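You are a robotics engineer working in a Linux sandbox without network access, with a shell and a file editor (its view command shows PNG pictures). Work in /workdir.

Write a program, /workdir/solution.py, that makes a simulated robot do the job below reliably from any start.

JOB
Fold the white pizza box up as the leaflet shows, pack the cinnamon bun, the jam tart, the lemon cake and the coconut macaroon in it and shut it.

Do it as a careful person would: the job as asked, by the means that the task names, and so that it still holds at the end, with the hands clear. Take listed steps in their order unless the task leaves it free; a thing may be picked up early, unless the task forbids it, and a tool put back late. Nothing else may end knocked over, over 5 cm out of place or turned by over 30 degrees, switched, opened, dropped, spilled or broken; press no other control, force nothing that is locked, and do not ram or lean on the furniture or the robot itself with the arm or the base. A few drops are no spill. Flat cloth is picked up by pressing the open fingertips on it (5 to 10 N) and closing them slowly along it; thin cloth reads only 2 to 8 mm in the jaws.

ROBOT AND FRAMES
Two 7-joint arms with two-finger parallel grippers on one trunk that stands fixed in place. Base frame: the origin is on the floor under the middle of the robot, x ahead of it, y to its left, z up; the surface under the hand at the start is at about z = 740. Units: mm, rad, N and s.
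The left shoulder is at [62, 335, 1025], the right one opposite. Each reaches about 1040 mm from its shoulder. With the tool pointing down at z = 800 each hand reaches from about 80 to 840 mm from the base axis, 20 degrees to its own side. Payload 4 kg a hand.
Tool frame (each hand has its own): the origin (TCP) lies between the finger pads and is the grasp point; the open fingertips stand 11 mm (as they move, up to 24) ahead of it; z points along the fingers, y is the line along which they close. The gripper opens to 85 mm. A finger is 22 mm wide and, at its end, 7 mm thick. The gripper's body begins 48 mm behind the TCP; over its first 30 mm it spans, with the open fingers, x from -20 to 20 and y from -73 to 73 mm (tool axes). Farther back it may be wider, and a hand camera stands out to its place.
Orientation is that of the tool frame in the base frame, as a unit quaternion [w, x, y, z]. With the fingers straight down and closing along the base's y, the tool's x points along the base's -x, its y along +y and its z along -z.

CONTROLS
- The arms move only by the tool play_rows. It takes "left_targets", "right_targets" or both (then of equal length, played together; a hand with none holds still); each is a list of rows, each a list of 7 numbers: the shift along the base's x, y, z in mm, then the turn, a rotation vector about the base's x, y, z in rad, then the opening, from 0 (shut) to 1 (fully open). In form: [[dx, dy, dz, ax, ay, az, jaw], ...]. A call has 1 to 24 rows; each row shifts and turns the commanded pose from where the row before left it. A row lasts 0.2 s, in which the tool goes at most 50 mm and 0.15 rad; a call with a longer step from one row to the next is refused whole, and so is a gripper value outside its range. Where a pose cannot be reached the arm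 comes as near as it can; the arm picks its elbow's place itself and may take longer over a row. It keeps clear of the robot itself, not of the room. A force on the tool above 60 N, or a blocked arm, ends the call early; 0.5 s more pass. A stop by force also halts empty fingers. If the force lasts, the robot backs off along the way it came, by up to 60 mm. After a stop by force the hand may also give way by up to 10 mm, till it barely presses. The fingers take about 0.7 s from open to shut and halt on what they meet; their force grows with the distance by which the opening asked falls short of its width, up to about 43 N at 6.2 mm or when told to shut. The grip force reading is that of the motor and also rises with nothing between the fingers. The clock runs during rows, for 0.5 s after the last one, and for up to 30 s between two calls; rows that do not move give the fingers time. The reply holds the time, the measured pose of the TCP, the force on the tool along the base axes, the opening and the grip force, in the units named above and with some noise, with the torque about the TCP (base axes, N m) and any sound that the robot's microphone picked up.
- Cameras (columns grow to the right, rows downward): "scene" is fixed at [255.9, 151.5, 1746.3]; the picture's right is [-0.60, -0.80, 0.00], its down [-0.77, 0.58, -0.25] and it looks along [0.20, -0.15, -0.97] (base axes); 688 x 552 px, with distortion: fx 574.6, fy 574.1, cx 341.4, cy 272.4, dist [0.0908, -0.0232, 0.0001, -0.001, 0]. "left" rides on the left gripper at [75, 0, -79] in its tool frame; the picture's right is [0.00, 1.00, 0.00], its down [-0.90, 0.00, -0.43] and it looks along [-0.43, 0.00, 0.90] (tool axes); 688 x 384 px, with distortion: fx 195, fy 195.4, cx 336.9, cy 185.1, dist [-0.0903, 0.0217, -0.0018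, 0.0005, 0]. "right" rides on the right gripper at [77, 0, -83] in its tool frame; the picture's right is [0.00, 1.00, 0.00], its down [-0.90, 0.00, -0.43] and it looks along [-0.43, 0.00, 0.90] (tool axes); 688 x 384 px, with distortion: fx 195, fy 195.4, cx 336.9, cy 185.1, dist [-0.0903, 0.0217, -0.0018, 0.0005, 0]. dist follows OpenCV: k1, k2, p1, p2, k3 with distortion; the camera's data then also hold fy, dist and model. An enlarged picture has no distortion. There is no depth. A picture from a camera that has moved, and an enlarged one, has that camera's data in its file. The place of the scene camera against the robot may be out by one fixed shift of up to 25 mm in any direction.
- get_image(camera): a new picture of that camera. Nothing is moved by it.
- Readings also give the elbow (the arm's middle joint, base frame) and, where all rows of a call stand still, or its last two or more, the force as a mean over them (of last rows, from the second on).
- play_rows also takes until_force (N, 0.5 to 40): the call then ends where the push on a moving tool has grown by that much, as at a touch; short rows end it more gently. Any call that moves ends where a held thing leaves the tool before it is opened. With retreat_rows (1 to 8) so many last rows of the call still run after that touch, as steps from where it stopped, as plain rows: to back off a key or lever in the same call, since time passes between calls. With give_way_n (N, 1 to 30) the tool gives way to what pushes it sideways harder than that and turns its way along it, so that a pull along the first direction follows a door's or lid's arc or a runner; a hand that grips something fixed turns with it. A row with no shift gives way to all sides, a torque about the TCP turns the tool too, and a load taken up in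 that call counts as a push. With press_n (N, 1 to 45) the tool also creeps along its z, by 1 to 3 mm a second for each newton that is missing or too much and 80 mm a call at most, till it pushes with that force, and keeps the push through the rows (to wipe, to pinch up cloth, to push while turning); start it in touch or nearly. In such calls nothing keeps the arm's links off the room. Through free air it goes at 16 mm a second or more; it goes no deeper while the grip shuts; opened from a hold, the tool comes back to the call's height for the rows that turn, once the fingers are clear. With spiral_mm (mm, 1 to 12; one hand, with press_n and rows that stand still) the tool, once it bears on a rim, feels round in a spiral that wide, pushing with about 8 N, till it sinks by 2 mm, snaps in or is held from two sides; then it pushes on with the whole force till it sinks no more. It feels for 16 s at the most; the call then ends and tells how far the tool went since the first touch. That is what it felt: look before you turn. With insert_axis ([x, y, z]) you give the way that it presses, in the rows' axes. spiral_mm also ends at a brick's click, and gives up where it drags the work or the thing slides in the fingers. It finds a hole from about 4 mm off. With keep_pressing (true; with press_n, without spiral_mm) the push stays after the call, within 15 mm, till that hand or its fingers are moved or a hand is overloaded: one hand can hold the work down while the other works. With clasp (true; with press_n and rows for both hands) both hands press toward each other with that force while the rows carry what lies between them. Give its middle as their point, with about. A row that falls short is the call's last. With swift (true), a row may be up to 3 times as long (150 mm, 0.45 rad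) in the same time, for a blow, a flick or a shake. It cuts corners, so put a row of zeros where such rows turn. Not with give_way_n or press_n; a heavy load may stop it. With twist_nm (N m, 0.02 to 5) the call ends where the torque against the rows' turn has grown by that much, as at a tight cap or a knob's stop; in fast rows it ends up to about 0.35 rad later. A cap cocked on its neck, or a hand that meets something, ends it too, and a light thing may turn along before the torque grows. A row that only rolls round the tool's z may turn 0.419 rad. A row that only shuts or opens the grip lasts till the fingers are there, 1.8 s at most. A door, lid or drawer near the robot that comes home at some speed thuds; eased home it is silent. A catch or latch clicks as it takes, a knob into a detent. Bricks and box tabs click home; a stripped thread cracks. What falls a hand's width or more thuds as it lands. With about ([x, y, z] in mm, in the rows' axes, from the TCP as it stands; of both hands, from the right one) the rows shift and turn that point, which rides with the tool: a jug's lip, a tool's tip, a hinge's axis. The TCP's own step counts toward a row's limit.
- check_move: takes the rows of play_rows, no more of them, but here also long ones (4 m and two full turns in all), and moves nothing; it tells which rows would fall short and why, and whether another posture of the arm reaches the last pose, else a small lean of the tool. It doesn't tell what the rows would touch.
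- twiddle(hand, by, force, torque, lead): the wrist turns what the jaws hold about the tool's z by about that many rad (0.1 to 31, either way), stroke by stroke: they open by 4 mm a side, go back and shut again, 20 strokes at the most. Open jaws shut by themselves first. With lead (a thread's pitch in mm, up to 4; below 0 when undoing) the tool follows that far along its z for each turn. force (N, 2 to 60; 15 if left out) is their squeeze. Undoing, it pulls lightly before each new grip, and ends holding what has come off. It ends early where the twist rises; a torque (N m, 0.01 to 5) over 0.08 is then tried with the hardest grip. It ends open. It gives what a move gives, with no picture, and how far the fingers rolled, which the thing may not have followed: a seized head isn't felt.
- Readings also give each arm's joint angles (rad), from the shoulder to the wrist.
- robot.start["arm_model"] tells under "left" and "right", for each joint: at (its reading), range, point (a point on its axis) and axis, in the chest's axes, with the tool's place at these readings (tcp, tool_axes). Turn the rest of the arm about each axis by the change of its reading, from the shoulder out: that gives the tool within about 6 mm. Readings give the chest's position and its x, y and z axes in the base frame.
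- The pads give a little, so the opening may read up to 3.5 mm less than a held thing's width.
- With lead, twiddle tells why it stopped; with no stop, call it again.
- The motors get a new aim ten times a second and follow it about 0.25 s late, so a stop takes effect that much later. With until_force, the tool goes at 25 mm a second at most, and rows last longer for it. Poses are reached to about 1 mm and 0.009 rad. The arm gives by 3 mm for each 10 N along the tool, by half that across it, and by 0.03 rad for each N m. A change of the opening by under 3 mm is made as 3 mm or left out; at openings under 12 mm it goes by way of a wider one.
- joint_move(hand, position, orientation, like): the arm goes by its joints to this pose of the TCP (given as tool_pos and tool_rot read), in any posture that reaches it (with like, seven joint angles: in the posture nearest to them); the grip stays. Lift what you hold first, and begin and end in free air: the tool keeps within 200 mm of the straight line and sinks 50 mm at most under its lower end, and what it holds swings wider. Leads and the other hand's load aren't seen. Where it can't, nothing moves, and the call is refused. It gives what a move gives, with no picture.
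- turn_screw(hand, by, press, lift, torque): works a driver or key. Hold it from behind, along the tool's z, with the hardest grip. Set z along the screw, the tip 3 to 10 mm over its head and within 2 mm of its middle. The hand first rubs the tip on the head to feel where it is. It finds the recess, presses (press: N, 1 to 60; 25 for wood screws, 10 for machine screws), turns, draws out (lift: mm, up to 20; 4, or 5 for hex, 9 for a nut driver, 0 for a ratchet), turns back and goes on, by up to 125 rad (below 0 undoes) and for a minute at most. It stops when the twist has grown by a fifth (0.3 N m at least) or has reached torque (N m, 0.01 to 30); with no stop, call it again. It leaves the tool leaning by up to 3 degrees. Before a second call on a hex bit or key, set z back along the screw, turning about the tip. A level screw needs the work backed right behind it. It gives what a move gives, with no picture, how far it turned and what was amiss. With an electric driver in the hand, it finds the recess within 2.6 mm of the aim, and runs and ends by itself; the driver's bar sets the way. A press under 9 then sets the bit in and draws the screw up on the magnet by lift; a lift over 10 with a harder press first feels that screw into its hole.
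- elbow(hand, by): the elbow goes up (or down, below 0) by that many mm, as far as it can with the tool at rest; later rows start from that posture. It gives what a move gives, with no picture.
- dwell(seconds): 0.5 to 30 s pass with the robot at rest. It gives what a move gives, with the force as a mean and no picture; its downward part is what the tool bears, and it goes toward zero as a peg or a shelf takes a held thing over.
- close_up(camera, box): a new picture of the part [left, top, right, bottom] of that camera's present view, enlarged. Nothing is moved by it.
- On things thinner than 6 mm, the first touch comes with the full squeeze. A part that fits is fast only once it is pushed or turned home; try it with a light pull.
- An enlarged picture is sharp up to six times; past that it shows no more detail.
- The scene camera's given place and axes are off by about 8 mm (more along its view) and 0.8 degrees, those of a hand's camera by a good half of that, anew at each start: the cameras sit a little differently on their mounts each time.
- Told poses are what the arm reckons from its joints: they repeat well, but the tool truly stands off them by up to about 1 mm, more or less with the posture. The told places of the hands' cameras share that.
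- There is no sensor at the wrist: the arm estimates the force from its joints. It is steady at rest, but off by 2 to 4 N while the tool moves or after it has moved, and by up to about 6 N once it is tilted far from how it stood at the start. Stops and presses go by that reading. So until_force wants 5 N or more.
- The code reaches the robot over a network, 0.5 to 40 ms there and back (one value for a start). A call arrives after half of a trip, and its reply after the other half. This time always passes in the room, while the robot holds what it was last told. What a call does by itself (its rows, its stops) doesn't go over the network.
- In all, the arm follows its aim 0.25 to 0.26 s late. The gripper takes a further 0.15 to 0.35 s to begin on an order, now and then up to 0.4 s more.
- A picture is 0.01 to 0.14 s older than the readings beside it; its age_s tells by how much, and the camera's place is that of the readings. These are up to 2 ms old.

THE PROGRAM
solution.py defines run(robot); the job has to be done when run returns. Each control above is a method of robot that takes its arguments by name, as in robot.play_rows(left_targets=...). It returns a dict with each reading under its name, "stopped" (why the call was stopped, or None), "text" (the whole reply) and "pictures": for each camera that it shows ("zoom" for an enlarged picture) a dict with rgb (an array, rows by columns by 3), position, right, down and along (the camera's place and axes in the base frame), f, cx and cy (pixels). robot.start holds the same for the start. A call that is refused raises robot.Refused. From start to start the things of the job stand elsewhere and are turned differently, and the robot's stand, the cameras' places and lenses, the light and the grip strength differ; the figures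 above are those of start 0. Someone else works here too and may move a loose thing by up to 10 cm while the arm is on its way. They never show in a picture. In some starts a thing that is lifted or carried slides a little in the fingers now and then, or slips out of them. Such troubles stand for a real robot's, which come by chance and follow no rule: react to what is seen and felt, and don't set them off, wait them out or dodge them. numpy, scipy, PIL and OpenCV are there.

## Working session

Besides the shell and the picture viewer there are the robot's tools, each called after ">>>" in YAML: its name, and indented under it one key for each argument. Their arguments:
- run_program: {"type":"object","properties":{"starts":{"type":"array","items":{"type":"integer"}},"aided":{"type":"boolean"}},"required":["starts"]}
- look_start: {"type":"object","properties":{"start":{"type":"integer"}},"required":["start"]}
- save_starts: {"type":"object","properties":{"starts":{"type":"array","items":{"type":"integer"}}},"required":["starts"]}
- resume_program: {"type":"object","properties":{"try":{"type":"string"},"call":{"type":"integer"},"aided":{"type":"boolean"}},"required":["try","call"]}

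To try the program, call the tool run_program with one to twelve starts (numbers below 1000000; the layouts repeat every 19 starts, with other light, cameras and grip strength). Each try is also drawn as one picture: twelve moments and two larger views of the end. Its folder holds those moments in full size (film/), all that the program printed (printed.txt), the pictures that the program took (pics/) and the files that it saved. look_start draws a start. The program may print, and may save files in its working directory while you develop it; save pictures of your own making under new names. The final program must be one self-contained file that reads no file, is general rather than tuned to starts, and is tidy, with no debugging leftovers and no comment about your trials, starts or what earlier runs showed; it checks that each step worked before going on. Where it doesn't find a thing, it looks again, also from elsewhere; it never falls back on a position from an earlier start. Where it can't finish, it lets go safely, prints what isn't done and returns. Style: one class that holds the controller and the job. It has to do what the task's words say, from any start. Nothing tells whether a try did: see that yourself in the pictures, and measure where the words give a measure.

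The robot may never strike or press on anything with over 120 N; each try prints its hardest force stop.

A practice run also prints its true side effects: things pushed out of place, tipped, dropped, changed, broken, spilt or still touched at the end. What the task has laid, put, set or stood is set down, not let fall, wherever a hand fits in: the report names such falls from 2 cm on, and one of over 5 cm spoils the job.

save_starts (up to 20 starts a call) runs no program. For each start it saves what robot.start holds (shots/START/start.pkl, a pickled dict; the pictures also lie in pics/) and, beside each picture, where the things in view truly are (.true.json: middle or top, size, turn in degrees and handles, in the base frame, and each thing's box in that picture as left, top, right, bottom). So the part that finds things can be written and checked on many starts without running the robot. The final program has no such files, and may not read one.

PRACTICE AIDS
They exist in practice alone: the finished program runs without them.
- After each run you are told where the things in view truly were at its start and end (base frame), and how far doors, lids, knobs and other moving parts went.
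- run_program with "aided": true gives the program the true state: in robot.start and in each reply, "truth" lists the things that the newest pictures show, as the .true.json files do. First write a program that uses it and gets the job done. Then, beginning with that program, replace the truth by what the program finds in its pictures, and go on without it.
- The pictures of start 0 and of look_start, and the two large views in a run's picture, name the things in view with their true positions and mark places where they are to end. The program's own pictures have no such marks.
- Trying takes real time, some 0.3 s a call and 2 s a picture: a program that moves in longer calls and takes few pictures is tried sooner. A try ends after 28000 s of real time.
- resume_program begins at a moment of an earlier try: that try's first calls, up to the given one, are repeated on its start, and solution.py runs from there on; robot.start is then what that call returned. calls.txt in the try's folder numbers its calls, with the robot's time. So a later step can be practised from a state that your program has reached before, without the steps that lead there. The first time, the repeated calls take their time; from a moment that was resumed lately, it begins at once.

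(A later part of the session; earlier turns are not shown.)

>>> run_program:
  starts: [7]
  aided: true

```text
start 7: the program crashed; ended at 0 s after 4 calls; force stops 0; side effects: none; picture: runs/003_start7/film.png
truly, at the start (base frame, mm): white pizza box middle [369.0, -206.0, 741.0], turned -146.0 degrees; cinnamon bun middle [333.0, 201.0, 759.0], turned -98.0 degrees; white pizza box inside top [370.0, -208.0, 743.0], turned -146.0 degrees; jam tart middle [321.0, 118.0, 759.0], turned -18.0 degrees; lemon cake middle [416.0, 189.0, 760.0], turned 62.0 degrees; coconut macaroon middle [404.0, 106.0, 761.0], turned 142.0 degrees; small cake board middle [369.0, 153.0, 744.0], turned 82.0 degrees; white pizza box left back ear middle [511.0, -238.0, 741.0], turned to 0.0 degrees (shut 90.0, open 0.0); white pizza box back wall middle [428.0, -295.0, 741.0], turned to -0.0 degrees (shut 90.0, open 0.0); white pizza box left side middle [453.0, -150.0, 741.0], turned to -0.0 degrees (shut 90.0, open 0.0); pizza box leaflet middle [729.0, -183.0, 873.0], turned -93.0 degrees; white pizza box left lid wing middle [561.0, -331.0, 741.0], turned to 0.0 degrees (shut 90.0, open 0.0); white pizza box lid middle [484.0, -379.0, 741.0], turned to 0.0 degrees (shut 90.0, open 0.0); white pizza box right back ear middle [343.0, -350.0, 741.0], turned to 0.0 degrees (shut 90.0, open 0.0); white pizza box left front ear middle [393.0, -61.0, 741.0], turned to -0.0 degrees (shut 90.0, open 0.0); white pizza box right side middle [284.0, -262.0, 741.0], turned to -0.0 degrees (shut 90.0, open 0.0)
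truly, at the end (base frame, mm): white pizza box middle [369.0, -206.0, 741.0], turned -146.0 degrees; cinnamon bun middle [333.0, 201.0, 759.0], turned -98.0 degrees; white pizza box inside top [370.0, -208.0, 743.0], turned -146.0 degrees; jam tart middle [321.0, 118.0, 759.0], turned -18.0 degrees; lemon cake middle [416.0, 189.0, 760.0], turned 62.0 degrees; coconut macaroon middle [404.0, 106.0, 761.0], turned 142.0 degrees; small cake board middle [369.0, 153.0, 744.0], turned 82.0 degrees; white pizza box left back ear middle [511.0, -238.0, 741.0], turned to 0.0 degrees (shut 90.0, open 0.0); white pizza box back wall middle [428.0, -295.0, 741.0], turned to -0.0 degrees (shut 90.0, open 0.0); white pizza box left side middle [453.0, -150.0, 741.0], turned to -0.0 degrees (shut 90.0, open 0.0); pizza box leaflet middle [729.0, -183.0, 873.0], turned -93.0 degrees; white pizza box left lid wing middle [561.0, -331.0, 741.0], turned to 0.0 degrees (shut 90.0, open 0.0); white pizza box lid middle [484.0, -379.0, 741.0], turned to 0.0 degrees (shut 90.0, open 0.0); white pizza box right back ear middle [343.0, -350.0, 741.0], turned to 0.0 degrees (shut 90.0, open 0.0); white pizza box left front ear middle [393.0, -61.0, 741.0], turned to -0.0 degrees (shut 90.0, open 0.0); white pizza box right side middle [284.0, -262.0, 741.0], turned to -0.0 degrees (shut 90.0, open 0.0)
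truly, parts that move: white pizza box left back ear turns from 90 (shut) to 0 (open) degrees: 0 at the start, 0 to 0 on the way, 0 at the end; white pizza box back wall turns from 90 (shut) to 0 (open) degrees: -0 at the start, -0 to -0 on the way, -0 at the end; white pizza box left side turns from 90 (shut) to 0 (open) degrees: -0 at the start, -0 to -0 on the way, -0 at the end; white pizza box left lid wing turns from 90 (shut) to 0 (open) degrees: 0 at the start, 0 to 0 on the way, 0 at the end; white pizza box lid turns from 90 (shut) to 0 (open) degrees: 0 at the start, 0 to 0 on the way, 0 at the end; white pizza box right back ear turns from 90 (shut) to 0 (open) degrees: 0 at the start, 0 to 0 on the way, 0 at the end; white pizza box left front ear turns from 90 (shut) to 0 (open) degrees: -0 at the start, -0 to -0 on the way, -0 at the end; white pizza box right side turns from 90 (shut) to 0 (open) degrees: -0 at the start, -0 to -0 on the way, -0 at the end
Traceback (most recent call last):
  File "solution.py", line 23, in run
    r=robot.joint_move(hand='right',position=list(P),orientation=list(q))
Refused: it found no way there; nothing moved
```

```bash
cd /workdir; cat > dev/common.py <<'E'
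import json,numpy as np,cv2,glob,pickle
from scipy.spatial.transform import Rotation as Rot
np.set_printoptions(precision=2,suppress=True,linewidth=160)
def loadpic(path):
    p={k:(np.array(v) if isinstance(v,list) else v) for k,v in json.load(open(path[:-4]+'.json')).items()}
    p['rgb']=cv2.imread(path)[:,:,::-1].copy(); return p
def proj(p,P):
    d=np.asarray(P,float)-p['position']; z=d@p['along']; x=d@p['right']/z; y=d@p['down']/z
    k=p.get('dist',np.zeros(5)); r=x*x+y*y; s=1+k[0]*r+k[1]*r*r
    return np.stack([p['cx']+p['f']*(x*s+2*k[2]*x*y+k[3]*(r+2*x*x)),p['cy']+p.get('fy',p['f'])*(y*s+k[2]*(r+2*y*y)+2*k[3]*x*y)],-1)
def rect(p,o,ex,ey,xr,yr,s):
    X,Y=np.meshgrid(np.arange(xr[0],xr[1],1/s),np.arange(yr[0],yr[1],1/s))
    uv=proj(p,np.array(o)+X[...,None]*np.array(ex)+Y[...,None]*np.array(ey)).astype(np.float32)
    return cv2.remap(p['rgb'],uv[...,0],uv[...,1],cv2.INTER_CUBIC)
def grid(im,xr,yr,s,step=10,col=(255,0,0)):
    o=im.copy()
    for x in range(int(np.ceil(xr[0]/step))*step,int(xr[1]),step):
        cv2.line(o,(int((x-xr[0])*s),0),(int((x-xr[0])*s),im.shape[0]),col,1)
    for y in range(int(np.ceil(yr[0]/step))*step,int(yr[1]),step):
        cv2.line(o,(0,int((y-yr[0])*s)),(im.shape[1],int((y-yr[0])*s)),col,1)
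    o=cv2.addWeighted(o,.3,im,.7,0)
    for x in range(int(np.ceil(xr[0]/step/2))*step*2,int(xr[1]),2*step): cv2.putText(o,str(x),(int((x-xr[0])*s),12),0,.4,(255,0,255),1)
    for y in range(int(np.ceil(yr[0]/step/2))*step*2,int(yr[1]),2*step): cv2.putText(o,str(y),(0,int((y-yr[0])*s)),0,.4,(255,0,255),1)
    return o
class Arm:
    def __init__(s,m,chest=(0,0,1024.9)):
        s.at=np.array(m['at']);s.rng=np.array(m['range']);s.pt=np.array(m['point'])+chest;s.ax=np.array(m['axis']);s.ax/=np.linalg.norm(s.ax,axis=1)[:,None]
        s.tcp=np.array(m['tcp'])+chest;s.R=np.array(m['tool_axes']).T
    def fk(s,q):
        R=np.eye(3);t=np.zeros(3);P=[];A=[]
        for i in range(7):
            P.append(R@s.pt[i]+t);A.append(R@s.ax[i])
            r=cv2.Rodrigues(s.ax[i]*(q[i]-s.at[i]))[0]
            t=R@(s.pt[i]-r@s.pt[i])+t;R=R@r
        return R@s.tcp+t,R@s.R,np.array(P),np.array(A)
    def ik(s,p,R,q,n=60):
        q=np.array(q,float)
        for _ in range(n):
            pp,RR,P,A=s.fk(q);e=np.r_[(p-pp)/300,cv2.Rodrigues(R@RR.T)[0].ravel()]
            if np.abs(e).max()<1e-3:return q,True
            J=np.vstack([np.cross(A,pp-P).T/300,A.T]);d=J.T@np.linalg.solve(J@J.T+.003*np.eye(6),e)
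            q=np.clip(q+d*min(1,.4/np.abs(d).max()),s.rng[:,0],s.rng[:,1])
        return q,False
E
cat > dev/r1.py <<'E'
from common import *
a=np.radians(-146.2);ex=np.array([np.cos(a),np.sin(a),0]);ey=np.array([-np.sin(a),np.cos(a),0])
ims=[]
for i in (1,2,3):
    p=loadpic(f'/workdir/runs/003_start7/pics/00{i}_zoom.png')
    ims.append(rect(p,[369,-206,743],ey,ex,(-210,340),(-145,145),3))
im=ims[0].copy(); im[:,int(190*3):]=ims[1][:,int(190*3):]; im[:,int(370*3):]=ims[2][:,int(370*3):]
cv2.imwrite('/workdir/pics/rect.png',grid(im,(-210,340),(-145,145),3)[:,:,::-1])
m=((im[...,0].astype(int)-im[...,1]>-3)&(im[...,0]>0.75*np.median(im[300:500,600:800,0]))).astype(np.uint8)
cs,_=cv2.findContours(m,cv2.RETR_CCOMP,cv2.CHAIN_APPROX_NONE)
for c in cs:
    if cv2.contourArea(c)>300: print((cv2.approxPolyDP(c,2.2,True)[:,0]/3+[-210,-145])[:,::-1].round(1).tolist())
E
cd dev; python3 r1.py
```

```text
[[61.7, -210.0], [73.0, -210.0], [144.3, -103.3], [144.7, -86.7]]
[[-6.0, 266.7], [-4.7, 263.3], [-3.3, 263.0], [-0.3, 263.3], [0.0, 265.0], [3.0, 263.3], [4.7, 264.3], [5.7, 263.0], [6.7, 264.7], [11.0, 263.7], [12.0, 266.0], [13.7, 265.3], [14.0, 263.3], [15.3, 264.7], [14.7, 266.3], [11.7, 267.7], [10.3, 266.0], [7.7, 267.3], [6.0, 265.7], [-1.0, 267.3], [-1.7, 266.0], [-0.7, 264.7], [-2.0, 264.0], [-5.0, 265.7], [-2.7, 265.7], [-2.7, 267.0], [-4.3, 266.3], [-5.3, 268.0]]
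[[-89.3, -184.0], [-78.3, -184.0], [-76.0, -187.0], [-45.0, -187.3], [-42.7, -184.3], [6.3, -184.7], [8.3, -187.7], [39.0, -187.7], [41.7, -184.7], [52.3, -184.7], [55.3, -132.7], [59.7, -132.0], [60.0, -88.0], [58.3, -82.7], [59.0, -78.7], [62.3, -79.0], [62.0, -138.7], [95.3, -139.0], [105.3, -119.3], [105.3, -80.3], [107.3, -79.7], [108.0, 77.0], [106.0, 78.0], [106.3, 113.7], [96.3, 133.3], [63.0, 133.7], [63.0, 78.3], [60.0, 77.7], [59.0, 80.7], [59.3, 130.0], [55.3, 130.7], [55.7, 136.7], [63.0, 138.0], [71.0, 143.3], [79.0, 151.7], [88.0, 165.3], [96.0, 181.3], [95.7, 258.0], [95.7, 250.3], [93.0, 249.7], [87.7, 252.7], [85.3, 251.3], [84.3, 252.3], [77.0, 253.0], [77.7, 254.7], [74.3, 254.3], [73.3, 255.7], [74.0, 258.0], [72.0, 259.7], [69.3, 256.3], [68.3, 258.0], [65.0, 258.3], [63.3, 257.3], [61.7, 258.7], [60.0, 258.3], [60.3, 253.7], [56.7, 249.7], [57.3, 244.0], [55.7, 241.7], [54.7, 235.0], [52.3, 238.3], [52.3, 241.7], [53.3, 242.3], [50.7, 246.0], [52.0, 248.0], [51.3, 251.0], [47.7, 253.0], [45.0, 252.0], [42.7, 254.3], [39.7, 252.7], [38.7, 255.0], [40.7, 257.0], [42.3, 257.0], [43.3, 255.3], [43.0, 257.0], [40.7, 258.7], [39.3, 256.3], [38.0, 257.7], [31.7, 258.7], [32.3, 257.0], [29.3, 254.0], [29.3, 253.0], [30.7, 253.3], [29.7, 252.0], [28.0, 252.7], [29.3, 257.0], [26.7, 258.7], [23.7, 258.3], [21.3, 260.3], [18.3, 259.3], [16.7, 260.7], [15.3, 260.0], [14.3, 261.3], [13.7, 259.7], [4.7, 259.7], [-3.7, 261.7], [-5.3, 261.0], [-5.0, 262.3], [-7.3, 264.0], [-6.3, 264.7], [-7.3, 267.0], [-10.3, 266.7], [-11.7, 268.3], [-12.3, 267.3], [-15.7, 268.3], [-18.0, 267.3], [-19.0, 269.3], [-21.3, 267.3], [-22.7, 268.7], [-34.0, 268.0], [-35.7, 266.7], [-40.0, 267.7], [-40.3, 266.3], [-44.0, 265.3], [-42.0, 265.3], [-41.3, 264.0], [-39.7, 265.0], [-39.0, 263.3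], [-31.3, 263.7], [-31.0, 262.7], [-33.7, 261.0], [-38.7, 261.3], [-40.0, 260.3], [-42.7, 262.0], [-43.7, 260.7], [-50.7, 260.3], [-51.0, 259.3], [-52.7, 260.0], [-54.7, 258.7], [-60.3, 259.3], [-61.3, 258.7], [-58.0, 255.7], [-59.7, 252.7], [-61.0, 253.0], [-61.7, 255.3], [-62.3, 254.0], [-64.0, 254.7], [-64.3, 256.3], [-66.3, 256.0], [-65.0, 255.0], [-65.0, 253.3], [-67.3, 254.0], [-68.7, 257.0], [-68.7, 253.3], [-71.3, 251.7], [-72.3, 253.3], [-75.0, 251.3], [-71.7, 247.0], [-73.7, 244.7], [-76.0, 244.7], [-74.3, 244.0], [-74.7, 242.0], [-71.3, 241.7], [-71.0, 240.0], [-72.3, 240.3], [-72.3, 239.0], [-74.7, 237.0], [-76.0, 238.0], [-80.0, 236.0], [-82.3, 237.7], [-85.3, 235.3], [-85.0, 231.7], [-87.3, 229.0], [-87.0, 222.7], [-88.7, 221.7], [-88.0, 218.7], [-89.7, 214.0], [-91.7, 217.3], [-90.0, 219.7], [-92.0, 221.3], [-92.0, 224.0], [-93.7, 226.0], [-91.3, 228.7], [-93.7, 231.7], [-97.3, 232.7], [-99.0, 230.0], [-102.0, 228.7], [-98.3, 226.7], [-98.3, 224.3], [-104.7, 221.7], [-105.7, 219.0], [-104.0, 218.0], [-106.0, 216.0], [-110.0, 215.0], [-110.7, 211.0], [-117.3, 204.7], [-116.7, 201.7], [-119.7, 196.7], [-119.7, 194.3], [-122.7, 191.0], [-120.0, 186.3], [-122.7, 184.3], [-123.0, 182.3], [-122.0, 180.7], [-120.3, 181.0], [-119.0, 179.7], [-122.0, 175.3], [-120.3, 171.0], [-122.7, 169.7], [-127.0, 177.0], [-122.0, 167.0], [-112.7, 153.0], [-105.7, 145.3], [-100.0, 141.3], [-90.3, 138.3], [-89.7, 132.3], [-93.7, 132.0], [-94.0, 130.0], [-93.7, 82.7], [-95.3, 79.0], [-97.7, 79.7], [-97.7, 135.3], [-131.0, 135.3], [-141.3, 116.0], [-141.3, 80.3], [-143.3, 79.0], [-143.7, -20.0], [-129.0, -20.3], [-143.7, -37.0], [-143.7, -78.0], [-141.7, -78.7], [-142.0, -117.7], [-132.0, -137.3], [-98.3, -137.7], [-98.3, -79.0], [-95.0, -79.0], [-94.3, -81.7], [-96.0, -86.3], [-96.3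, -129.7], [-96.0, -131.0], [-92.0, -131.3]]
[[5.3, -77.7], [5.7, -73.0], [42.3, -73.0], [43.0, -74.0], [42.3, -78.3]]
[[-79.0, -77.0], [-78.7, -72.3], [-41.3, -73.0], [-41.7, -77.7]]
```

View /workdir/pics/rect.png

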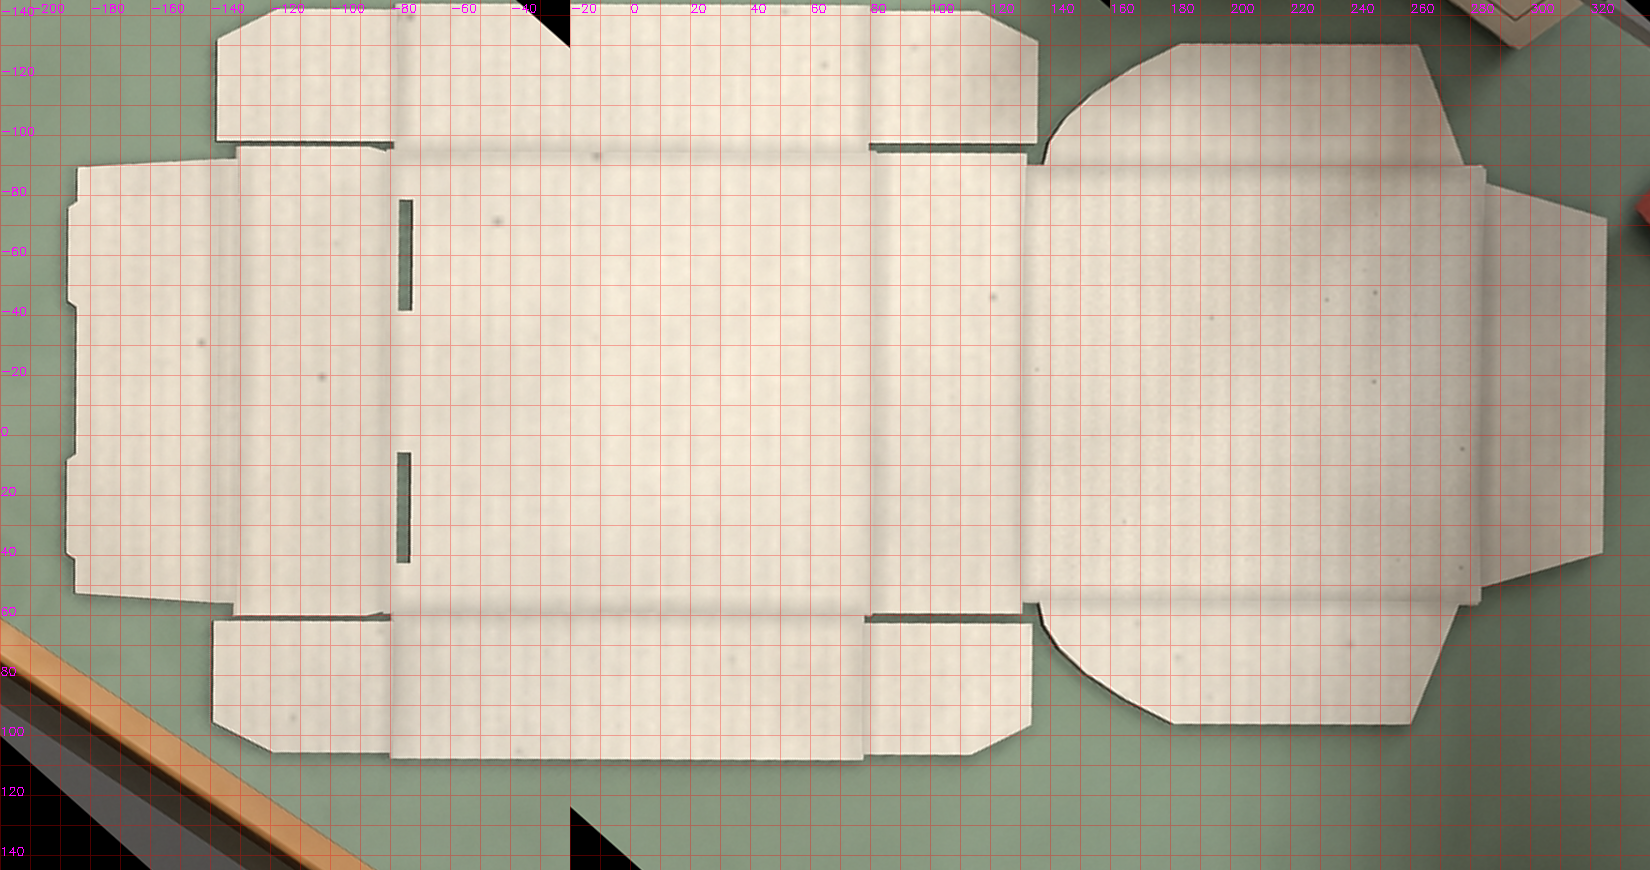

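```bash
cd /workdir; cat > solution.py <<'E'
import numpy as np, cv2, pickle
from scipy.spatial.transform import Rotation as Rot
def proj(p,P):
    d=np.array(P)-p['position']; x=d@p['right']/(d@p['along']); y=d@p['down']/(d@p['along'])
    k=p.get('dist',np.zeros(5)); r=x*x+y*y; s=1+k[0]*r+k[1]*r*r
    return np.array([p['cx']+p['f']*x*s,p['cy']+p.get('fy',p['f'])*y*s])
def run(robot):
    out={}
    p=robot.start['pictures']['scene']
    def z(n,P,w):
        c=proj(p,P); b=[int(c[0]-w),int(c[1]-w*.8),int(c[0]+w),int(c[1]+w*.8)]
        r=robot.close_up(camera='scene',box=b); out[n]=r['pictures']['zoom']
    cam=p['position']
    P=np.array([400,-150,880.]); al=P-cam; al/=np.linalg.norm(al)
    zt=np.array([0,0,-1.]); zt-=al*(zt@al); zt/=np.linalg.norm(zt)
    s=np.cross(zt,al); s*=-np.sign(s[0])
    for n,xt in (('y',s),('x',-al)):
        R=np.array([xt,np.cross(zt,xt),zt]).T
        q=Rot.from_matrix(R).as_quat()[[3,0,1,2]]
        r=robot.joint_move(hand='right',position=list(P),orientation=list(q))
        for j in ((1,0.55,0.25,0) if n=='x' else (0,)):
            r=robot.play_rows(right_targets=[[0,0,0,0,0,0,j]]*2)
            out[f'r{n}{j}']={k:v for k,v in r.items() if k!='truth'}
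            z(f'{n}{j}',P-zt*30,65)
            if j in(0,1): z(f'{n}{j}w',P-zt*90,130)
    pickle.dump(out,open('z.pkl','wb'))
E
```

```text
(no output)
```

>>> run_program:
  starts: [13]
  aided: true

```text
start 13: the program ran to its end; ended at 14 s after 15 calls; force stops 0; side effects: none; picture: runs/004_start13/film.png
truly, at the start (base frame, mm): white pizza box middle [550.0, -164.0, 741.0], turned -172.0 degrees; cinnamon bun middle [370.0, 208.0, 759.0], turned -26.0 degrees; white pizza box inside top [551.0, -165.0, 743.0], turned -172.0 degrees; jam tart middle [445.0, 171.0, 759.0], turned 54.0 degrees; lemon cake middle [407.0, 283.0, 760.0], turned 134.0 degrees; coconut macaroon middle [483.0, 246.0, 761.0], turned -146.0 degrees; white pizza box right side middle [450.0, -178.0, 741.0], turned to -0.0 degrees (shut 90.0, open 0.0); small cake board middle [426.0, 227.0, 744.0], turned 154.0 degrees; white pizza box back wall middle [565.0, -269.0, 741.0], turned to -0.0 degrees (shut 90.0, open 0.0); white pizza box right back ear middle [465.0, -283.0, 741.0], turned to 0.0 degrees (shut 90.0, open 0.0); white pizza box front wall middle [535.0, -59.0, 741.0], turned to -0.0 degrees (shut 90.0, open 0.0); white pizza box right front ear middle [435.0, -72.0, 741.0], turned to -0.0 degrees (shut 90.0, open 0.0); white pizza box left side middle [650.0, -149.0, 741.0], turned to -0.0 degrees (shut 90.0, open 0.0); white pizza box wall top middle [531.0, -31.0, 741.0], turned to -0.0 degrees (shut 90.0, open 0.0); white pizza box left back ear middle [665.0, -254.0, 741.0], turned to 0.0 degrees (shut 90.0, open 0.0); white pizza box inner wall middle [527.0, -4.0, 741.0], turned to 0.0 degrees (shut 90.0, open 0.0)
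truly, at the end (base frame, mm): white pizza box middle [550.0, -164.0, 741.0], turned -172.0 degrees; cinnamon bun middle [370.0, 208.0, 759.0], turned -26.0 degrees; white pizza box inside top [551.0, -165.0, 743.0], turned -172.0 degrees; jam tart middle [445.0, 171.0, 759.0], turned 54.0 degrees; lemon cake middle [407.0, 283.0, 760.0], turned 134.0 degrees; coconut macaroon middle [483.0, 246.0, 761.0], turned -146.0 degrees; white pizza box right side middle [450.0, -178.0, 741.0], turned to -0.0 degrees (shut 90.0, open 0.0); white pizza box right front ear middle [435.0, -72.0, 741.0], turned to -0.0 degrees (shut 90.0, open 0.0); white pizza box right back ear middle [465.0, -283.0, 741.0], turned to 0.0 degrees (shut 90.0, open 0.0); white pizza box front wall middle [535.0, -59.0, 741.0], turned to -0.0 degrees (shut 90.0, open 0.0); white pizza box wall top middle [531.0, -31.0, 741.0], turned to -0.0 degrees (shut 90.0, open 0.0); white pizza box inner wall middle [527.0, -4.0, 741.0], turned to 0.0 degrees (shut 90.0, open 0.0); white pizza box back wall middle [565.0, -269.0, 741.0], turned to -0.0 degrees (shut 90.0, open 0.0); small cake board middle [426.0, 227.0, 744.0], turned 154.0 degrees; white pizza box left side middle [650.0, -149.0, 741.0], turned to -0.0 degrees (shut 90.0, open 0.0); white pizza box right lid wing middle [490.0, -385.0, 741.0], turned to 0.0 degrees (shut 90.0, open 0.0)
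truly, parts that move: white pizza box right side turns from 90 (shut) to 0 (open) degrees: -0 at the start, -0 to -0 on the way, -0 at the end; white pizza box back wall turns from 90 (shut) to 0 (open) degrees: -0 at the start, -0 to -0 on the way, -0 at the end; white pizza box right back ear turns from 90 (shut) to 0 (open) degrees: 0 at the start, 0 to 0 on the way, 0 at the end; white pizza box front wall turns from 90 (shut) to 0 (open) degrees: -0 at the start, -0 to -0 on the way, -0 at the end; white pizza box right front ear turns from 90 (shut) to 0 (open) degrees: -0 at the start, -0 to -0 on the way, -0 at the end; white pizza box left side turns from 90 (shut) to 0 (open) degrees: -0 at the start, -0 to -0 on the way, -0 at the end; white pizza box wall top turns from 90 (shut) to 0 (open) degrees: -0 at the start, -0 to -0 on the way, -0 at the end; white pizza box left back ear turns from 90 (shut) to 0 (open) degrees: 0 at the start, 0 to 0 on the way, 0 at the end
```

```bash
cd /workdir/dev; cat > r2.py <<'E'
from common import *
z=pickle.load(open('/workdir/runs/004_start13/z.pkl','rb'))
def v(n,xr,yr,s):
    r=z['r'+n.rstrip('w')];R=Rot.from_quat(np.array(r['right_tool_rot'])[[1,2,3,0]]).as_matrix()
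    im=rect(z[n],r['right_tool_pos'],R[:,1] if n[0]=='x' else R[:,0],R[:,2],xr,yr,s)
    im=(255*(im/255.)**.5).astype(np.uint8)
    print(n,r['right_opening'])
    return grid(im,xr,yr,s,10 if s>2.5 else 20)
a=np.hstack([v(n,(-90,90),(-100,40),3) for n in('x1','x0.55','x0')])
b=np.hstack([v('y0',(-90,90),(-130,50),3),v('y0w',(-130,140),(-230,40),2),v('x0w',(-135,135),(-230,40),2)])
cv2.imwrite('/workdir/pics/g.png',np.vstack([a,b])[:,:,::-1])
E
python3 r2.py
```

```text
x1 84.7
x0.55 46.7
x0 0.0
y0 0.0
y0w 0.0
x0w 0.0
```

View /workdir/pics/g.png

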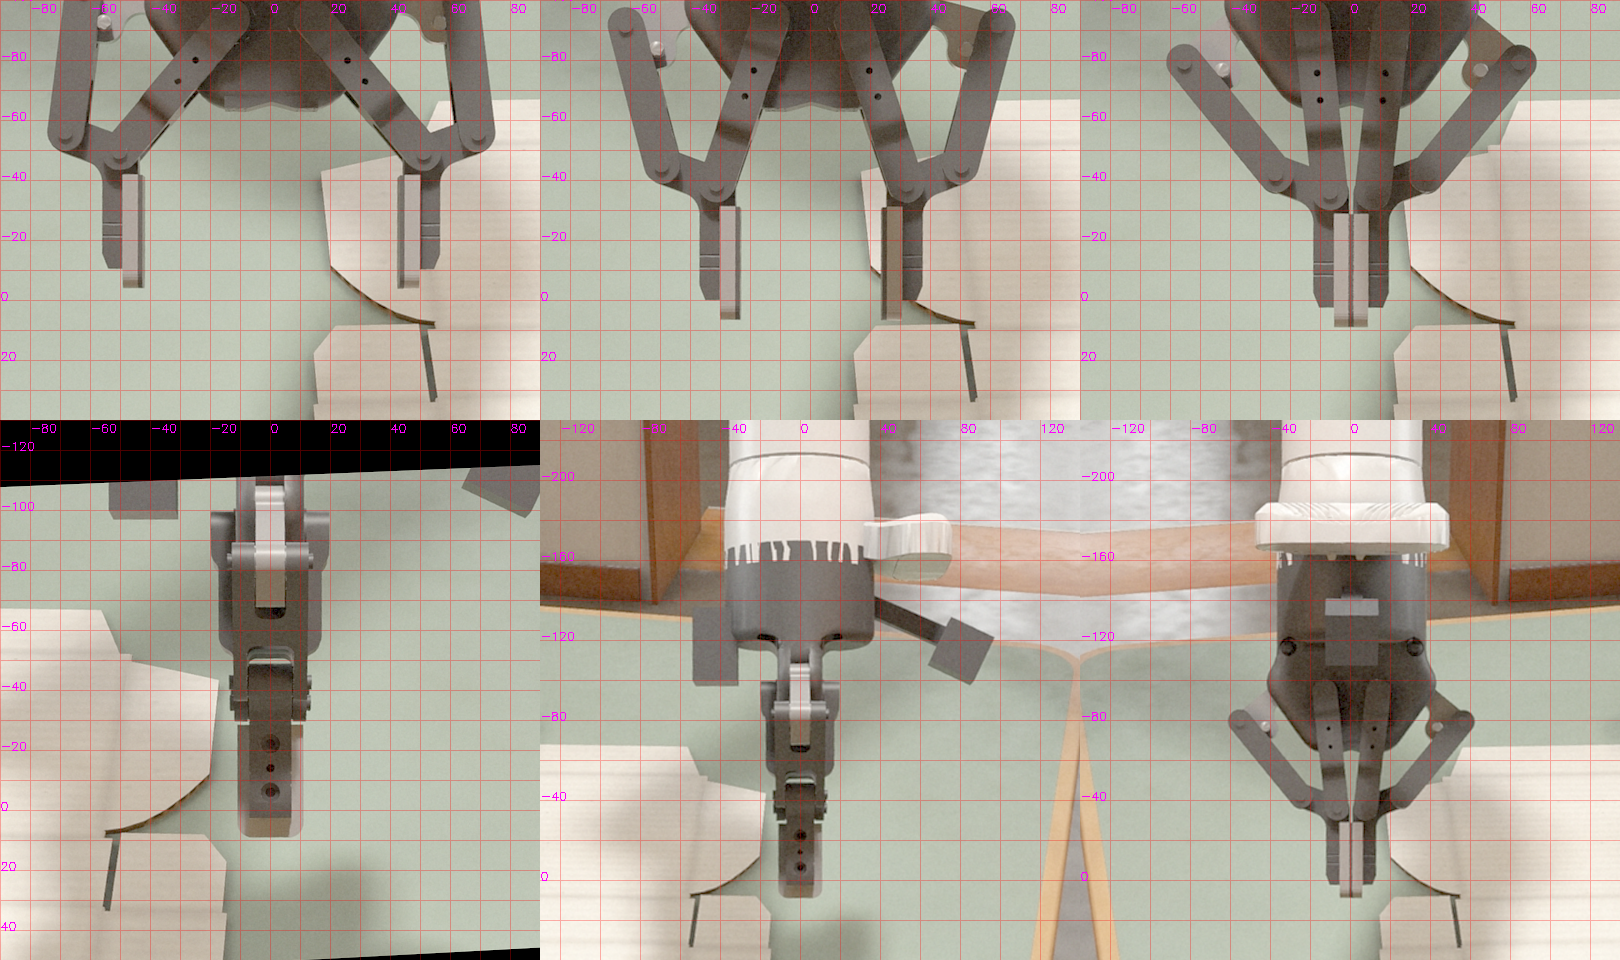

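```bash
cd /workdir/dev; cat > lib.py <<'E'
import numpy as np, cv2, pickle, time
from scipy.spatial.transform import Rotation as Rot
np.set_printoptions(precision=1,suppress=True,linewidth=200)
rad=np.radians
UP=np.array([0,0,1.])
def rotv(v): return cv2.Rodrigues(np.asarray(v,float))[0]
def logr(R): return Rot.from_matrix(R).as_rotvec()
def reach(w): return np.sqrt(57.5**2-(w/2-5.7)**2)-33.0
def down(az,lean=0,to=0):
    """fingers down, camera side at azimuth az; wrist leaned by lean toward azimuth to (deg)"""
    a=rad(az); R=np.array([[np.cos(a),np.sin(a),0],[np.sin(a),-np.cos(a),0],[0,0,-1.]])
    return rotv(rad(lean)*np.array([-np.sin(rad(to)),np.cos(rad(to)),0]))@R
SHORT={'right side':'RS','left side':'LS','right front ear':'RFE','left front ear':'LFE','right back ear':'RBE','left back ear':'LBE','front wall':'FW','wall top':'WT','inner wall':'IW','back wall':'BW','lid':'LID','right lid wing':'RW','left lid wing':'LW','lid flap':'FL'}
def proj(p,P):
    d=np.asarray(P,float)-p['position']; z=d@p['along']; x=d@p['right']/z; y=d@p['down']/z
    k=p.get('dist',np.zeros(5)); r=x*x+y*y; s=1+k[0]*r+k[1]*r*r
    return np.stack([p['cx']+p['f']*(x*s+2*k[2]*x*y+k[3]*(r+2*x*x)),p['cy']+p.get('fy',p['f'])*(y*s+k[2]*(r+2*y*y)+2*k[3]*x*y)],-1)
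class Dev:
    def __init__(s,robot):
        s.robot=robot; s.st=robot.start; s.T={}; s.ang={}; s.f=open('log.txt','w'); s.t0=time.time(); s.n=0
        s.scene=robot.start.get('pictures',{}).get('scene')
        if 'left_tool_pos' not in s.st: s.call('dwell',seconds=0.5)
        s.note(s.st); s.aim={}
        for h in('left','right'): s.aim[h]=(*s.meas(h),float(np.clip(s.st[h+'_opening'],0,85)))
        s.frame()
    def note(s,r):
        s.fresh=set()
        for t in r.get('truth',[]):
            s.T[t['name']]=t; k=SHORT.get(t['name'][16:])
            if k: s.ang[k]=t['now']; s.fresh.add(k)
    def frame(s):
        b=s.T['white pizza box']; s.yaw=b['yaw']; s.B=rotv([0,0,rad(s.yaw)]); s.o=np.array([*b['centre'][:2],740.])
    def call(s,name,**k):
        s.n+=1; r=getattr(s.robot,name)(**k); s.note(r)
        if 'left_tool_pos' in r: s.st=r
        ex=[l for l in r['text'].split('\n') if not l.startswith(('left_','right_','chest','time_s')) and 'of its own' not in l]
        if ex: print('   !',name,ex,file=s.f)
        return r
    def meas(s,h): return np.array(s.st[h+'_tool_pos']),Rot.from_quat(np.roll(s.st[h+'_tool_rot'],-1)).as_matrix()
    def P(s,p,R,w=0,off=(0,0,0)):
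        R=s.B@R; return (s.o+s.B@np.array(p,float)-R@(np.array(off)+[0,0,reach(w)]),R,w)
    def tip(s,h):
        p,R=s.meas(h); return s.B.T@(p+R[:,2]*reach(s.st[h+'_opening'])-s.o)
    def log(s,m,hs=('left','right')):
        b=s.T['white pizza box']
        print(f"{s.n} {m} t{s.st['time_s']:.0f}/{time.time()-s.t0:.0f}",*[f"{h[0]}{s.tip(h)} F{s.B.T@s.st[h+'_force']} w{s.st[h+'_opening']:.1f}" for h in hs],'box',(s.B.T@(b['centre']-s.o)).round().astype(int),round(b['yaw']-s.yaw),b['tilt'],' '.join(f'{k}{s.ang[k]:.0f}' for k in SHORT.values() if k in s.fresh and abs(s.ang[k])>.5),file=s.f,flush=True)
    def dense(s,h,W,step,turn=.14):
        out=[];a=s.aim[h]
        for b in W:
            v=logr(b[1]@a[1].T); n=max(1,int(np.ceil(max(np.linalg.norm(b[0]-a[0])/step,np.linalg.norm(v)/turn))))
            out+=[(a[0]+(b[0]-a[0])*i/n,rotv(v*i/n)@a[1],b[2]) for i in range(1,n+1)]; a=b
        return out
    def go(s,W,step=40,turn=.14,**k):
        D={h:s.dense(h,w,step,turn) for h,w in W.items()}; n=max(map(len,D.values()))
        for h in D: D[h]+=[D[h][-1]]*(n-len(D[h]))
        for i in range(0,n,24):
            A={}
            for h in D:
                rows=[]
                for b in D[h][i:i+24]:
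                    a=s.aim[h]; rows.append([*map(float,b[0]-a[0]),*map(float,logr(b[1]@a[1].T)),float(b[2]/85)]); s.aim[h]=b
                A[h+'_targets']=rows
            r=s.call('play_rows',**A,**k)
            if r['stopped']:
                for h in D: s.aim[h]=(*s.meas(h),s.aim[h][2])
                return r
        return r
    def mv(s,h,*W,**k): return s.go({h:list(W)},**k)
    def jm(s,h,P,az=None):
        sg=1 if h=='right' else -1; d=P[0]-[60,-330*sg,0]; hd=np.arctan2(d[1],d[0]); az=np.arctan2(P[1][1,0],P[1][0,0])
        j7=(az-hd+np.pi)%(2*np.pi)-np.pi
        s.call('joint_move',hand=h,position=list(map(float,P[0])),orientation=list(map(float,np.roll(Rot.from_matrix(P[1]).as_quat(),1))),like=[float(sg*hd),.6,0,1.4,0,1.1,float(sg*j7)])
        s.aim[h]=(P[0],P[1],s.aim[h][2])
    def zoom(s,name,p=(0,0,20),w=150):
        if s.scene is None: s.scene=s.call('get_image',camera='scene')['pictures']['scene']
        P=s.o+s.B@np.array(p,float); c=proj(s.scene,P); w=w*s.scene['f']/np.linalg.norm(P-s.scene['position'])
        c=np.clip(c,[w,w*.8],[687-w,551-w*.8])
        r=s.call('close_up',camera='scene',box=[int(c[0]-w),int(c[1]-w*.8),int(c[0]+w),int(c[1]+w*.8)])
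        cv2.imwrite(f'v_{s.n:03d}_{name}.png',r['pictures']['zoom']['rgb'][:,:,::-1])
    def shot(s,name,h):
        r=s.call('get_image',camera=h); cv2.imwrite(f'v_{s.n:03d}_{name}.png',r['pictures'][h]['rgb'][:,:,::-1])
E
cat > mk.sh <<'E'
#!/bin/bash
cd /workdir/dev; cat lib.py "$@" > ../solution.py
E
cat > show.py <<'E'
import sys,glob,cv2,numpy as np,os
d=sorted(glob.glob('/workdir/runs/*'))[-1]
a=sys.argv[1:]
if a and a[0].startswith('@'): d=glob.glob('/workdir/runs/'+a[0][1:]+'*')[0]; a=a[1:]
print(d)
if os.path.exists(d+'/log.txt') and 'q' not in a:
    import re; print(re.sub(r'\[ +','[',re.sub(' +',' ',open(d+'/log.txt').read())))
fs=sorted(glob.glob(d+'/v_*.png'))
if fs:
    n=len(fs); c=1 if n==1 else 2 if n in(2,4) else 3 if n<=9 else 4; W=min(688,1500//c); H=int(W*.8); ims=[]
    for f in fs:
        im=cv2.imread(f); k=min(W/im.shape[1],H/im.shape[0]); im=cv2.resize(im,None,fx=k,fy=k,interpolation=cv2.INTER_AREA)[:H,:W]
        o=np.zeros((H,W,3),np.uint8); o[:im.shape[0],:im.shape[1]]=im; cv2.putText(o,os.path.basename(f)[2:-4],(5,18),0,.6,(0,0,255),2); ims.append(o)
    while len(ims)%c: ims.append(ims[0]*0)
    cv2.imwrite('/workdir/pics/s.png',np.vstack([np.hstack(ims[i:i+c]) for i in range(0,len(ims),c)]))
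E
chmod +x mk.sh; cat > e1.py <<'E'
def run(robot):
    s=Dev(robot); H,F='left','right'
    RH=down(-90,15,-90)  # camera toward the front
    RH=down(180,15,-120)
    s.jm(H,s.P((-30,-50,150),RH)); s.log('jm'); print(s.st['left_joint angles'],file=s.f)
    RF=down(90)
    s.jm(F,s.P((150,50,150),RF)); s.log('jm'); print(s.st['right_joint angles'],file=s.f)
    s.go({H:[s.P((-30,-50,12),RH)],F:[s.P((142,40,10),RF)]}); s.log('above')
    for z in (4,2,0,-2):
        s.mv(H,s.P((-30,-50,z),RH),step=3); s.log(f'H z{z}',[H])
    for z in (2,1,0,-1,0):
        s.mv(F,s.P((142,40,z),RF),step=3); s.log(f'F z{z}')
    for x in (134,133,132,131,130.5):
        s.mv(F,s.P((x,40,0.3),RF),step=3); s.log(f'F x{x}')
    r=130.5-6.5-76.5
    for a in (3,6,10,20,30,40,50,60):
        s.mv(F,s.P((76.5+6.5+r*np.cos(rad(a)),40,.3+r*np.sin(rad(a))),RF),step=3); s.log(f'F a{a}')
    s.zoom('up',(70,0,20))
    s.mv(F,s.P((150,40,60),RF)); s.log('rel')
    s.call('dwell',seconds=5); s.log('5s')
    s.zoom('rel',(70,0,20))
E
./mk.sh e1.py
```

```text
(no output)
```

>>> run_program:
  starts: [10]
  aided: true

```text
start 10: the program crashed; ended at 0 s after 1 calls; force stops 0; side effects: none; picture: runs/005_start10/film.png
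truly, at the start (base frame, mm): white pizza box middle [452.0, -223.0, 741.0], turned -167.0 degrees; cinnamon bun middle [360.0, 138.0, 759.0], turned -54.0 degrees; white pizza box inside top [452.0, -224.0, 743.0], turned -167.0 degrees; jam tart middle [410.0, 70.0, 759.0], turned 26.0 degrees; lemon cake middle [428.0, 187.0, 760.0], turned 106.0 degrees; coconut macaroon middle [477.0, 120.0, 761.0], turned -174.0 degrees; white pizza box left side middle [551.0, -200.0, 741.0], turned to -0.0 degrees (shut 90.0, open 0.0); white pizza box left front ear middle [526.0, -95.0, 741.0], turned to -0.0 degrees (shut 90.0, open 0.0); white pizza box front wall middle [428.0, -119.0, 741.0], turned to -0.0 degrees (shut 90.0, open 0.0); white pizza box wall top middle [422.0, -92.0, 741.0], turned to -0.0 degrees (shut 90.0, open 0.0); white pizza box inner wall middle [416.0, -65.0, 741.0], turned to 0.0 degrees (shut 90.0, open 0.0); white pizza box left back ear middle [574.0, -303.0, 741.0], turned to 0.0 degrees (shut 90.0, open 0.0); white pizza box back wall middle [476.0, -326.0, 741.0], turned to -0.0 degrees (shut 90.0, open 0.0); pizza box leaflet middle [764.0, -247.0, 873.0], turned -89.0 degrees; small cake board middle [419.0, 129.0, 744.0], turned 126.0 degrees; white pizza box right side middle [353.0, -245.0, 741.0], turned to -0.0 degrees (shut 90.0, open 0.0)
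truly, at the end (base frame, mm): white pizza box middle [452.0, -223.0, 741.0], turned -167.0 degrees; cinnamon bun middle [360.0, 138.0, 759.0], turned -54.0 degrees; white pizza box inside top [452.0, -224.0, 743.0], turned -167.0 degrees; jam tart middle [410.0, 70.0, 759.0], turned 26.0 degrees; lemon cake middle [428.0, 187.0, 760.0], turned 106.0 degrees; coconut macaroon middle [477.0, 120.0, 761.0], turned -174.0 degrees; white pizza box left side middle [551.0, -200.0, 741.0], turned to -0.0 degrees (shut 90.0, open 0.0); white pizza box left front ear middle [526.0, -95.0, 741.0], turned to -0.0 degrees (shut 90.0, open 0.0); white pizza box front wall middle [428.0, -119.0, 741.0], turned to -0.0 degrees (shut 90.0, open 0.0); white pizza box wall top middle [422.0, -92.0, 741.0], turned to -0.0 degrees (shut 90.0, open 0.0); white pizza box inner wall middle [416.0, -65.0, 741.0], turned to 0.0 degrees (shut 90.0, open 0.0); white pizza box left back ear middle [574.0, -303.0, 741.0], turned to 0.0 degrees (shut 90.0, open 0.0); white pizza box back wall middle [476.0, -326.0, 741.0], turned to -0.0 degrees (shut 90.0, open 0.0); pizza box leaflet middle [764.0, -247.0, 873.0], turned -89.0 degrees; small cake board middle [419.0, 129.0, 744.0], turned 126.0 degrees; white pizza box right side middle [353.0, -245.0, 741.0], turned to -0.0 degrees (shut 90.0, open 0.0)
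truly, parts that move: white pizza box left side turns from 90 (shut) to 0 (open) degrees: -0 at the start, -0 to -0 on the way, -0 at the end; white pizza box left front ear turns from 90 (shut) to 0 (open) degrees: -0 at the start, -0 to -0 on the way, -0 at the end; white pizza box front wall turns from 90 (shut) to 0 (open) degrees: -0 at the start, -0 to -0 on the way, -0 at the end; white pizza box wall top turns from 90 (shut) to 0 (open) degrees: -0 at the start, -0 to -0 on the way, -0 at the end; white pizza box inner wall turns from 90 (shut) to 0 (open) degrees: 0 at the start, 0 to 0 on the way, 0 at the end; white pizza box left back ear turns from 90 (shut) to 0 (open) degrees: 0 at the start, 0 to 0 on the way, 0 at the end; white pizza box back wall turns from 90 (shut) to 0 (open) degrees: -0 at the start, -0 to -0 on the way, -0 at the end; white pizza box right side turns from 90 (shut) to 0 (open) degrees: -0 at the start, -0 to -0 on the way, -0 at the end
Traceback (most recent call last):
  File "solution.py", line 86, in run
    s.jm(H,s.P((-30,-50,150),RH)); s.log('jm'); print(s.st['left_joint angles'],file=s.f)
    ~~~~^^^^^^^^^^^^^^^^^^^^^^^^^
  File "solution.py", line 72, in jm
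    s.call('joint_move',hand=h,position=list(map(float,P[0])),orientation=list(map(float,np.roll(Rot.from_matrix(P[1]).as_quat(),1))),like=[float(sg*hd),.6,0,1.4,0,1.1,float(sg*j7)])
    ~~~~~~^^^^^^^^^^^^^^^^^^^^^^^^^^^^^^^^^^^^^^^^^^^^^^^^^^^^^^^^^^^^^^^^^^^^^^^^^^^^^^^^^^^^^^^^^^^^^^^^^^^^^^^^^^^^^^^^^^^^^^^^^^^^^^^^^^^^^^^^^^^^^^^^^^^^^^^^^^^^^^^^^^^^^^^^^^^^
  File "solution.py", line 34, in call
    s.n+=1; r=getattr(s.robot,name)(**k); s.note(r)
              ~~~~~~~~~~~~~~~~~~~~~^^^^^
Refused: it found no way there; nothing moved
```

```bash
python3 /workdir/dev/show.py
```

```text
/workdir/runs/005_start10
```

View /workdir/pics/s.png

```text
The path /workdir/pics/s.png does not exist. Please provide a valid path.
```

```bash
cd /workdir/dev; python3 - <<'E'
t=open('e1.py').read()
a="    s.jm(H,s.P((-30,-50,150),RH)); s.log('jm'); print(s.st['left_joint angles'],file=s.f)\n"
t=t.replace(a,'').replace("    s.go({H:[s.P((-30,-50,12)",a+"    s.go({H:[s.P((-30,-50,12)")
open('e1.py','w').write(t)
E
./mk.sh e1.py
```

```text
(no output)
```

>>> run_program:
  starts: [10]
  aided: true

```text
start 10: the program ran to its end; ended at 50 s after 29 calls; force stops 0; side effects: cake box is still touched; picture: runs/006_start10/film.png
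truly, at the start (base frame, mm): white pizza box middle [452.0, -223.0, 741.0], turned -167.0 degrees; cinnamon bun middle [360.0, 138.0, 759.0], turned -54.0 degrees; white pizza box inside top [452.0, -224.0, 743.0], turned -167.0 degrees; jam tart middle [410.0, 70.0, 759.0], turned 26.0 degrees; lemon cake middle [428.0, 187.0, 760.0], turned 106.0 degrees; coconut macaroon middle [477.0, 120.0, 761.0], turned -174.0 degrees; white pizza box left side middle [551.0, -200.0, 741.0], turned to -0.0 degrees (shut 90.0, open 0.0); white pizza box left front ear middle [526.0, -95.0, 741.0], turned to -0.0 degrees (shut 90.0, open 0.0); white pizza box front wall middle [428.0, -119.0, 741.0], turned to -0.0 degrees (shut 90.0, open 0.0); white pizza box wall top middle [422.0, -92.0, 741.0], turned to -0.0 degrees (shut 90.0, open 0.0); white pizza box inner wall middle [416.0, -65.0, 741.0], turned to 0.0 degrees (shut 90.0, open 0.0); white pizza box left back ear middle [574.0, -303.0, 741.0], turned to 0.0 degrees (shut 90.0, open 0.0); white pizza box back wall middle [476.0, -326.0, 741.0], turned to -0.0 degrees (shut 90.0, open 0.0); pizza box leaflet middle [764.0, -247.0, 873.0], turned -89.0 degrees; small cake board middle [419.0, 129.0, 744.0], turned 126.0 degrees; white pizza box right side middle [353.0, -245.0, 741.0], turned to -0.0 degrees (shut 90.0, open 0.0)
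truly, at the end (base frame, mm): white pizza box middle [453.0, -223.0, 741.0], turned -167.0 degrees; cinnamon bun middle [360.0, 138.0, 759.0], turned -54.0 degrees; white pizza box inside top [453.0, -225.0, 743.0], turned -167.0 degrees; jam tart middle [410.0, 70.0, 759.0], turned 26.0 degrees; lemon cake middle [428.0, 187.0, 760.0], turned 106.0 degrees; coconut macaroon middle [477.0, 120.0, 761.0], turned -174.0 degrees; white pizza box front wall middle [429.0, -120.0, 742.0], turned to 0.0 degrees (shut 90.0, open 0.0); white pizza box left front ear middle [527.0, -96.0, 742.0], turned to 0.0 degrees (shut 90.0, open 0.0); white pizza box wall top middle [423.0, -93.0, 742.0], turned to -0.0 degrees (shut 90.0, open 0.0); white pizza box left side middle [551.0, -201.0, 742.0], turned to 0.0 degrees (shut 90.0, open 0.0); white pizza box right side middle [354.0, -246.0, 742.0], turned to 0.0 degrees (shut 90.0, open 0.0); white pizza box inner wall middle [417.0, -66.0, 742.0], turned to -0.0 degrees (shut 90.0, open 0.0); white pizza box right back ear middle [378.0, -349.0, 742.0], turned to 0.0 degrees (shut 90.0, open 0.0); white pizza box right front ear middle [330.0, -141.0, 742.0], turned to 0.0 degrees (shut 90.0, open 0.0); white pizza box back wall middle [476.0, -327.0, 741.0], turned to 0.0 degrees (shut 90.0, open 0.0); white pizza box left back ear middle [575.0, -304.0, 742.0], turned to 0.0 degrees (shut 90.0, open 0.0)
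truly, parts that move: white pizza box left side turns from 90 (shut) to 0 (open) degrees: -0 at the start, -0 to -0 on the way, 0 at the end; white pizza box left front ear turns from 90 (shut) to 0 (open) degrees: -0 at the start, -0 to -0 on the way, 0 at the end; white pizza box front wall turns from 90 (shut) to 0 (open) degrees: -0 at the start, -0 to -0 on the way, 0 at the end; white pizza box wall top turns from 90 (shut) to 0 (open) degrees: -0 at the start, -0 to -0 on the way, -0 at the end; white pizza box inner wall turns from 90 (shut) to 0 (open) degrees: 0 at the start, 0 to 0 on the way, -0 at the end; white pizza box left back ear turns from 90 (shut) to 0 (open) degrees: 0 at the start, 0 to 0 on the way, 0 at the end; white pizza box back wall turns from 90 (shut) to 0 (open) degrees: -0 at the start, -0 to -0 on the way, 0 at the end; white pizza box right side turns from 90 (shut) to 0 (open) degrees: -0 at the start, -0 to -0 on the way, 0 at the end
```

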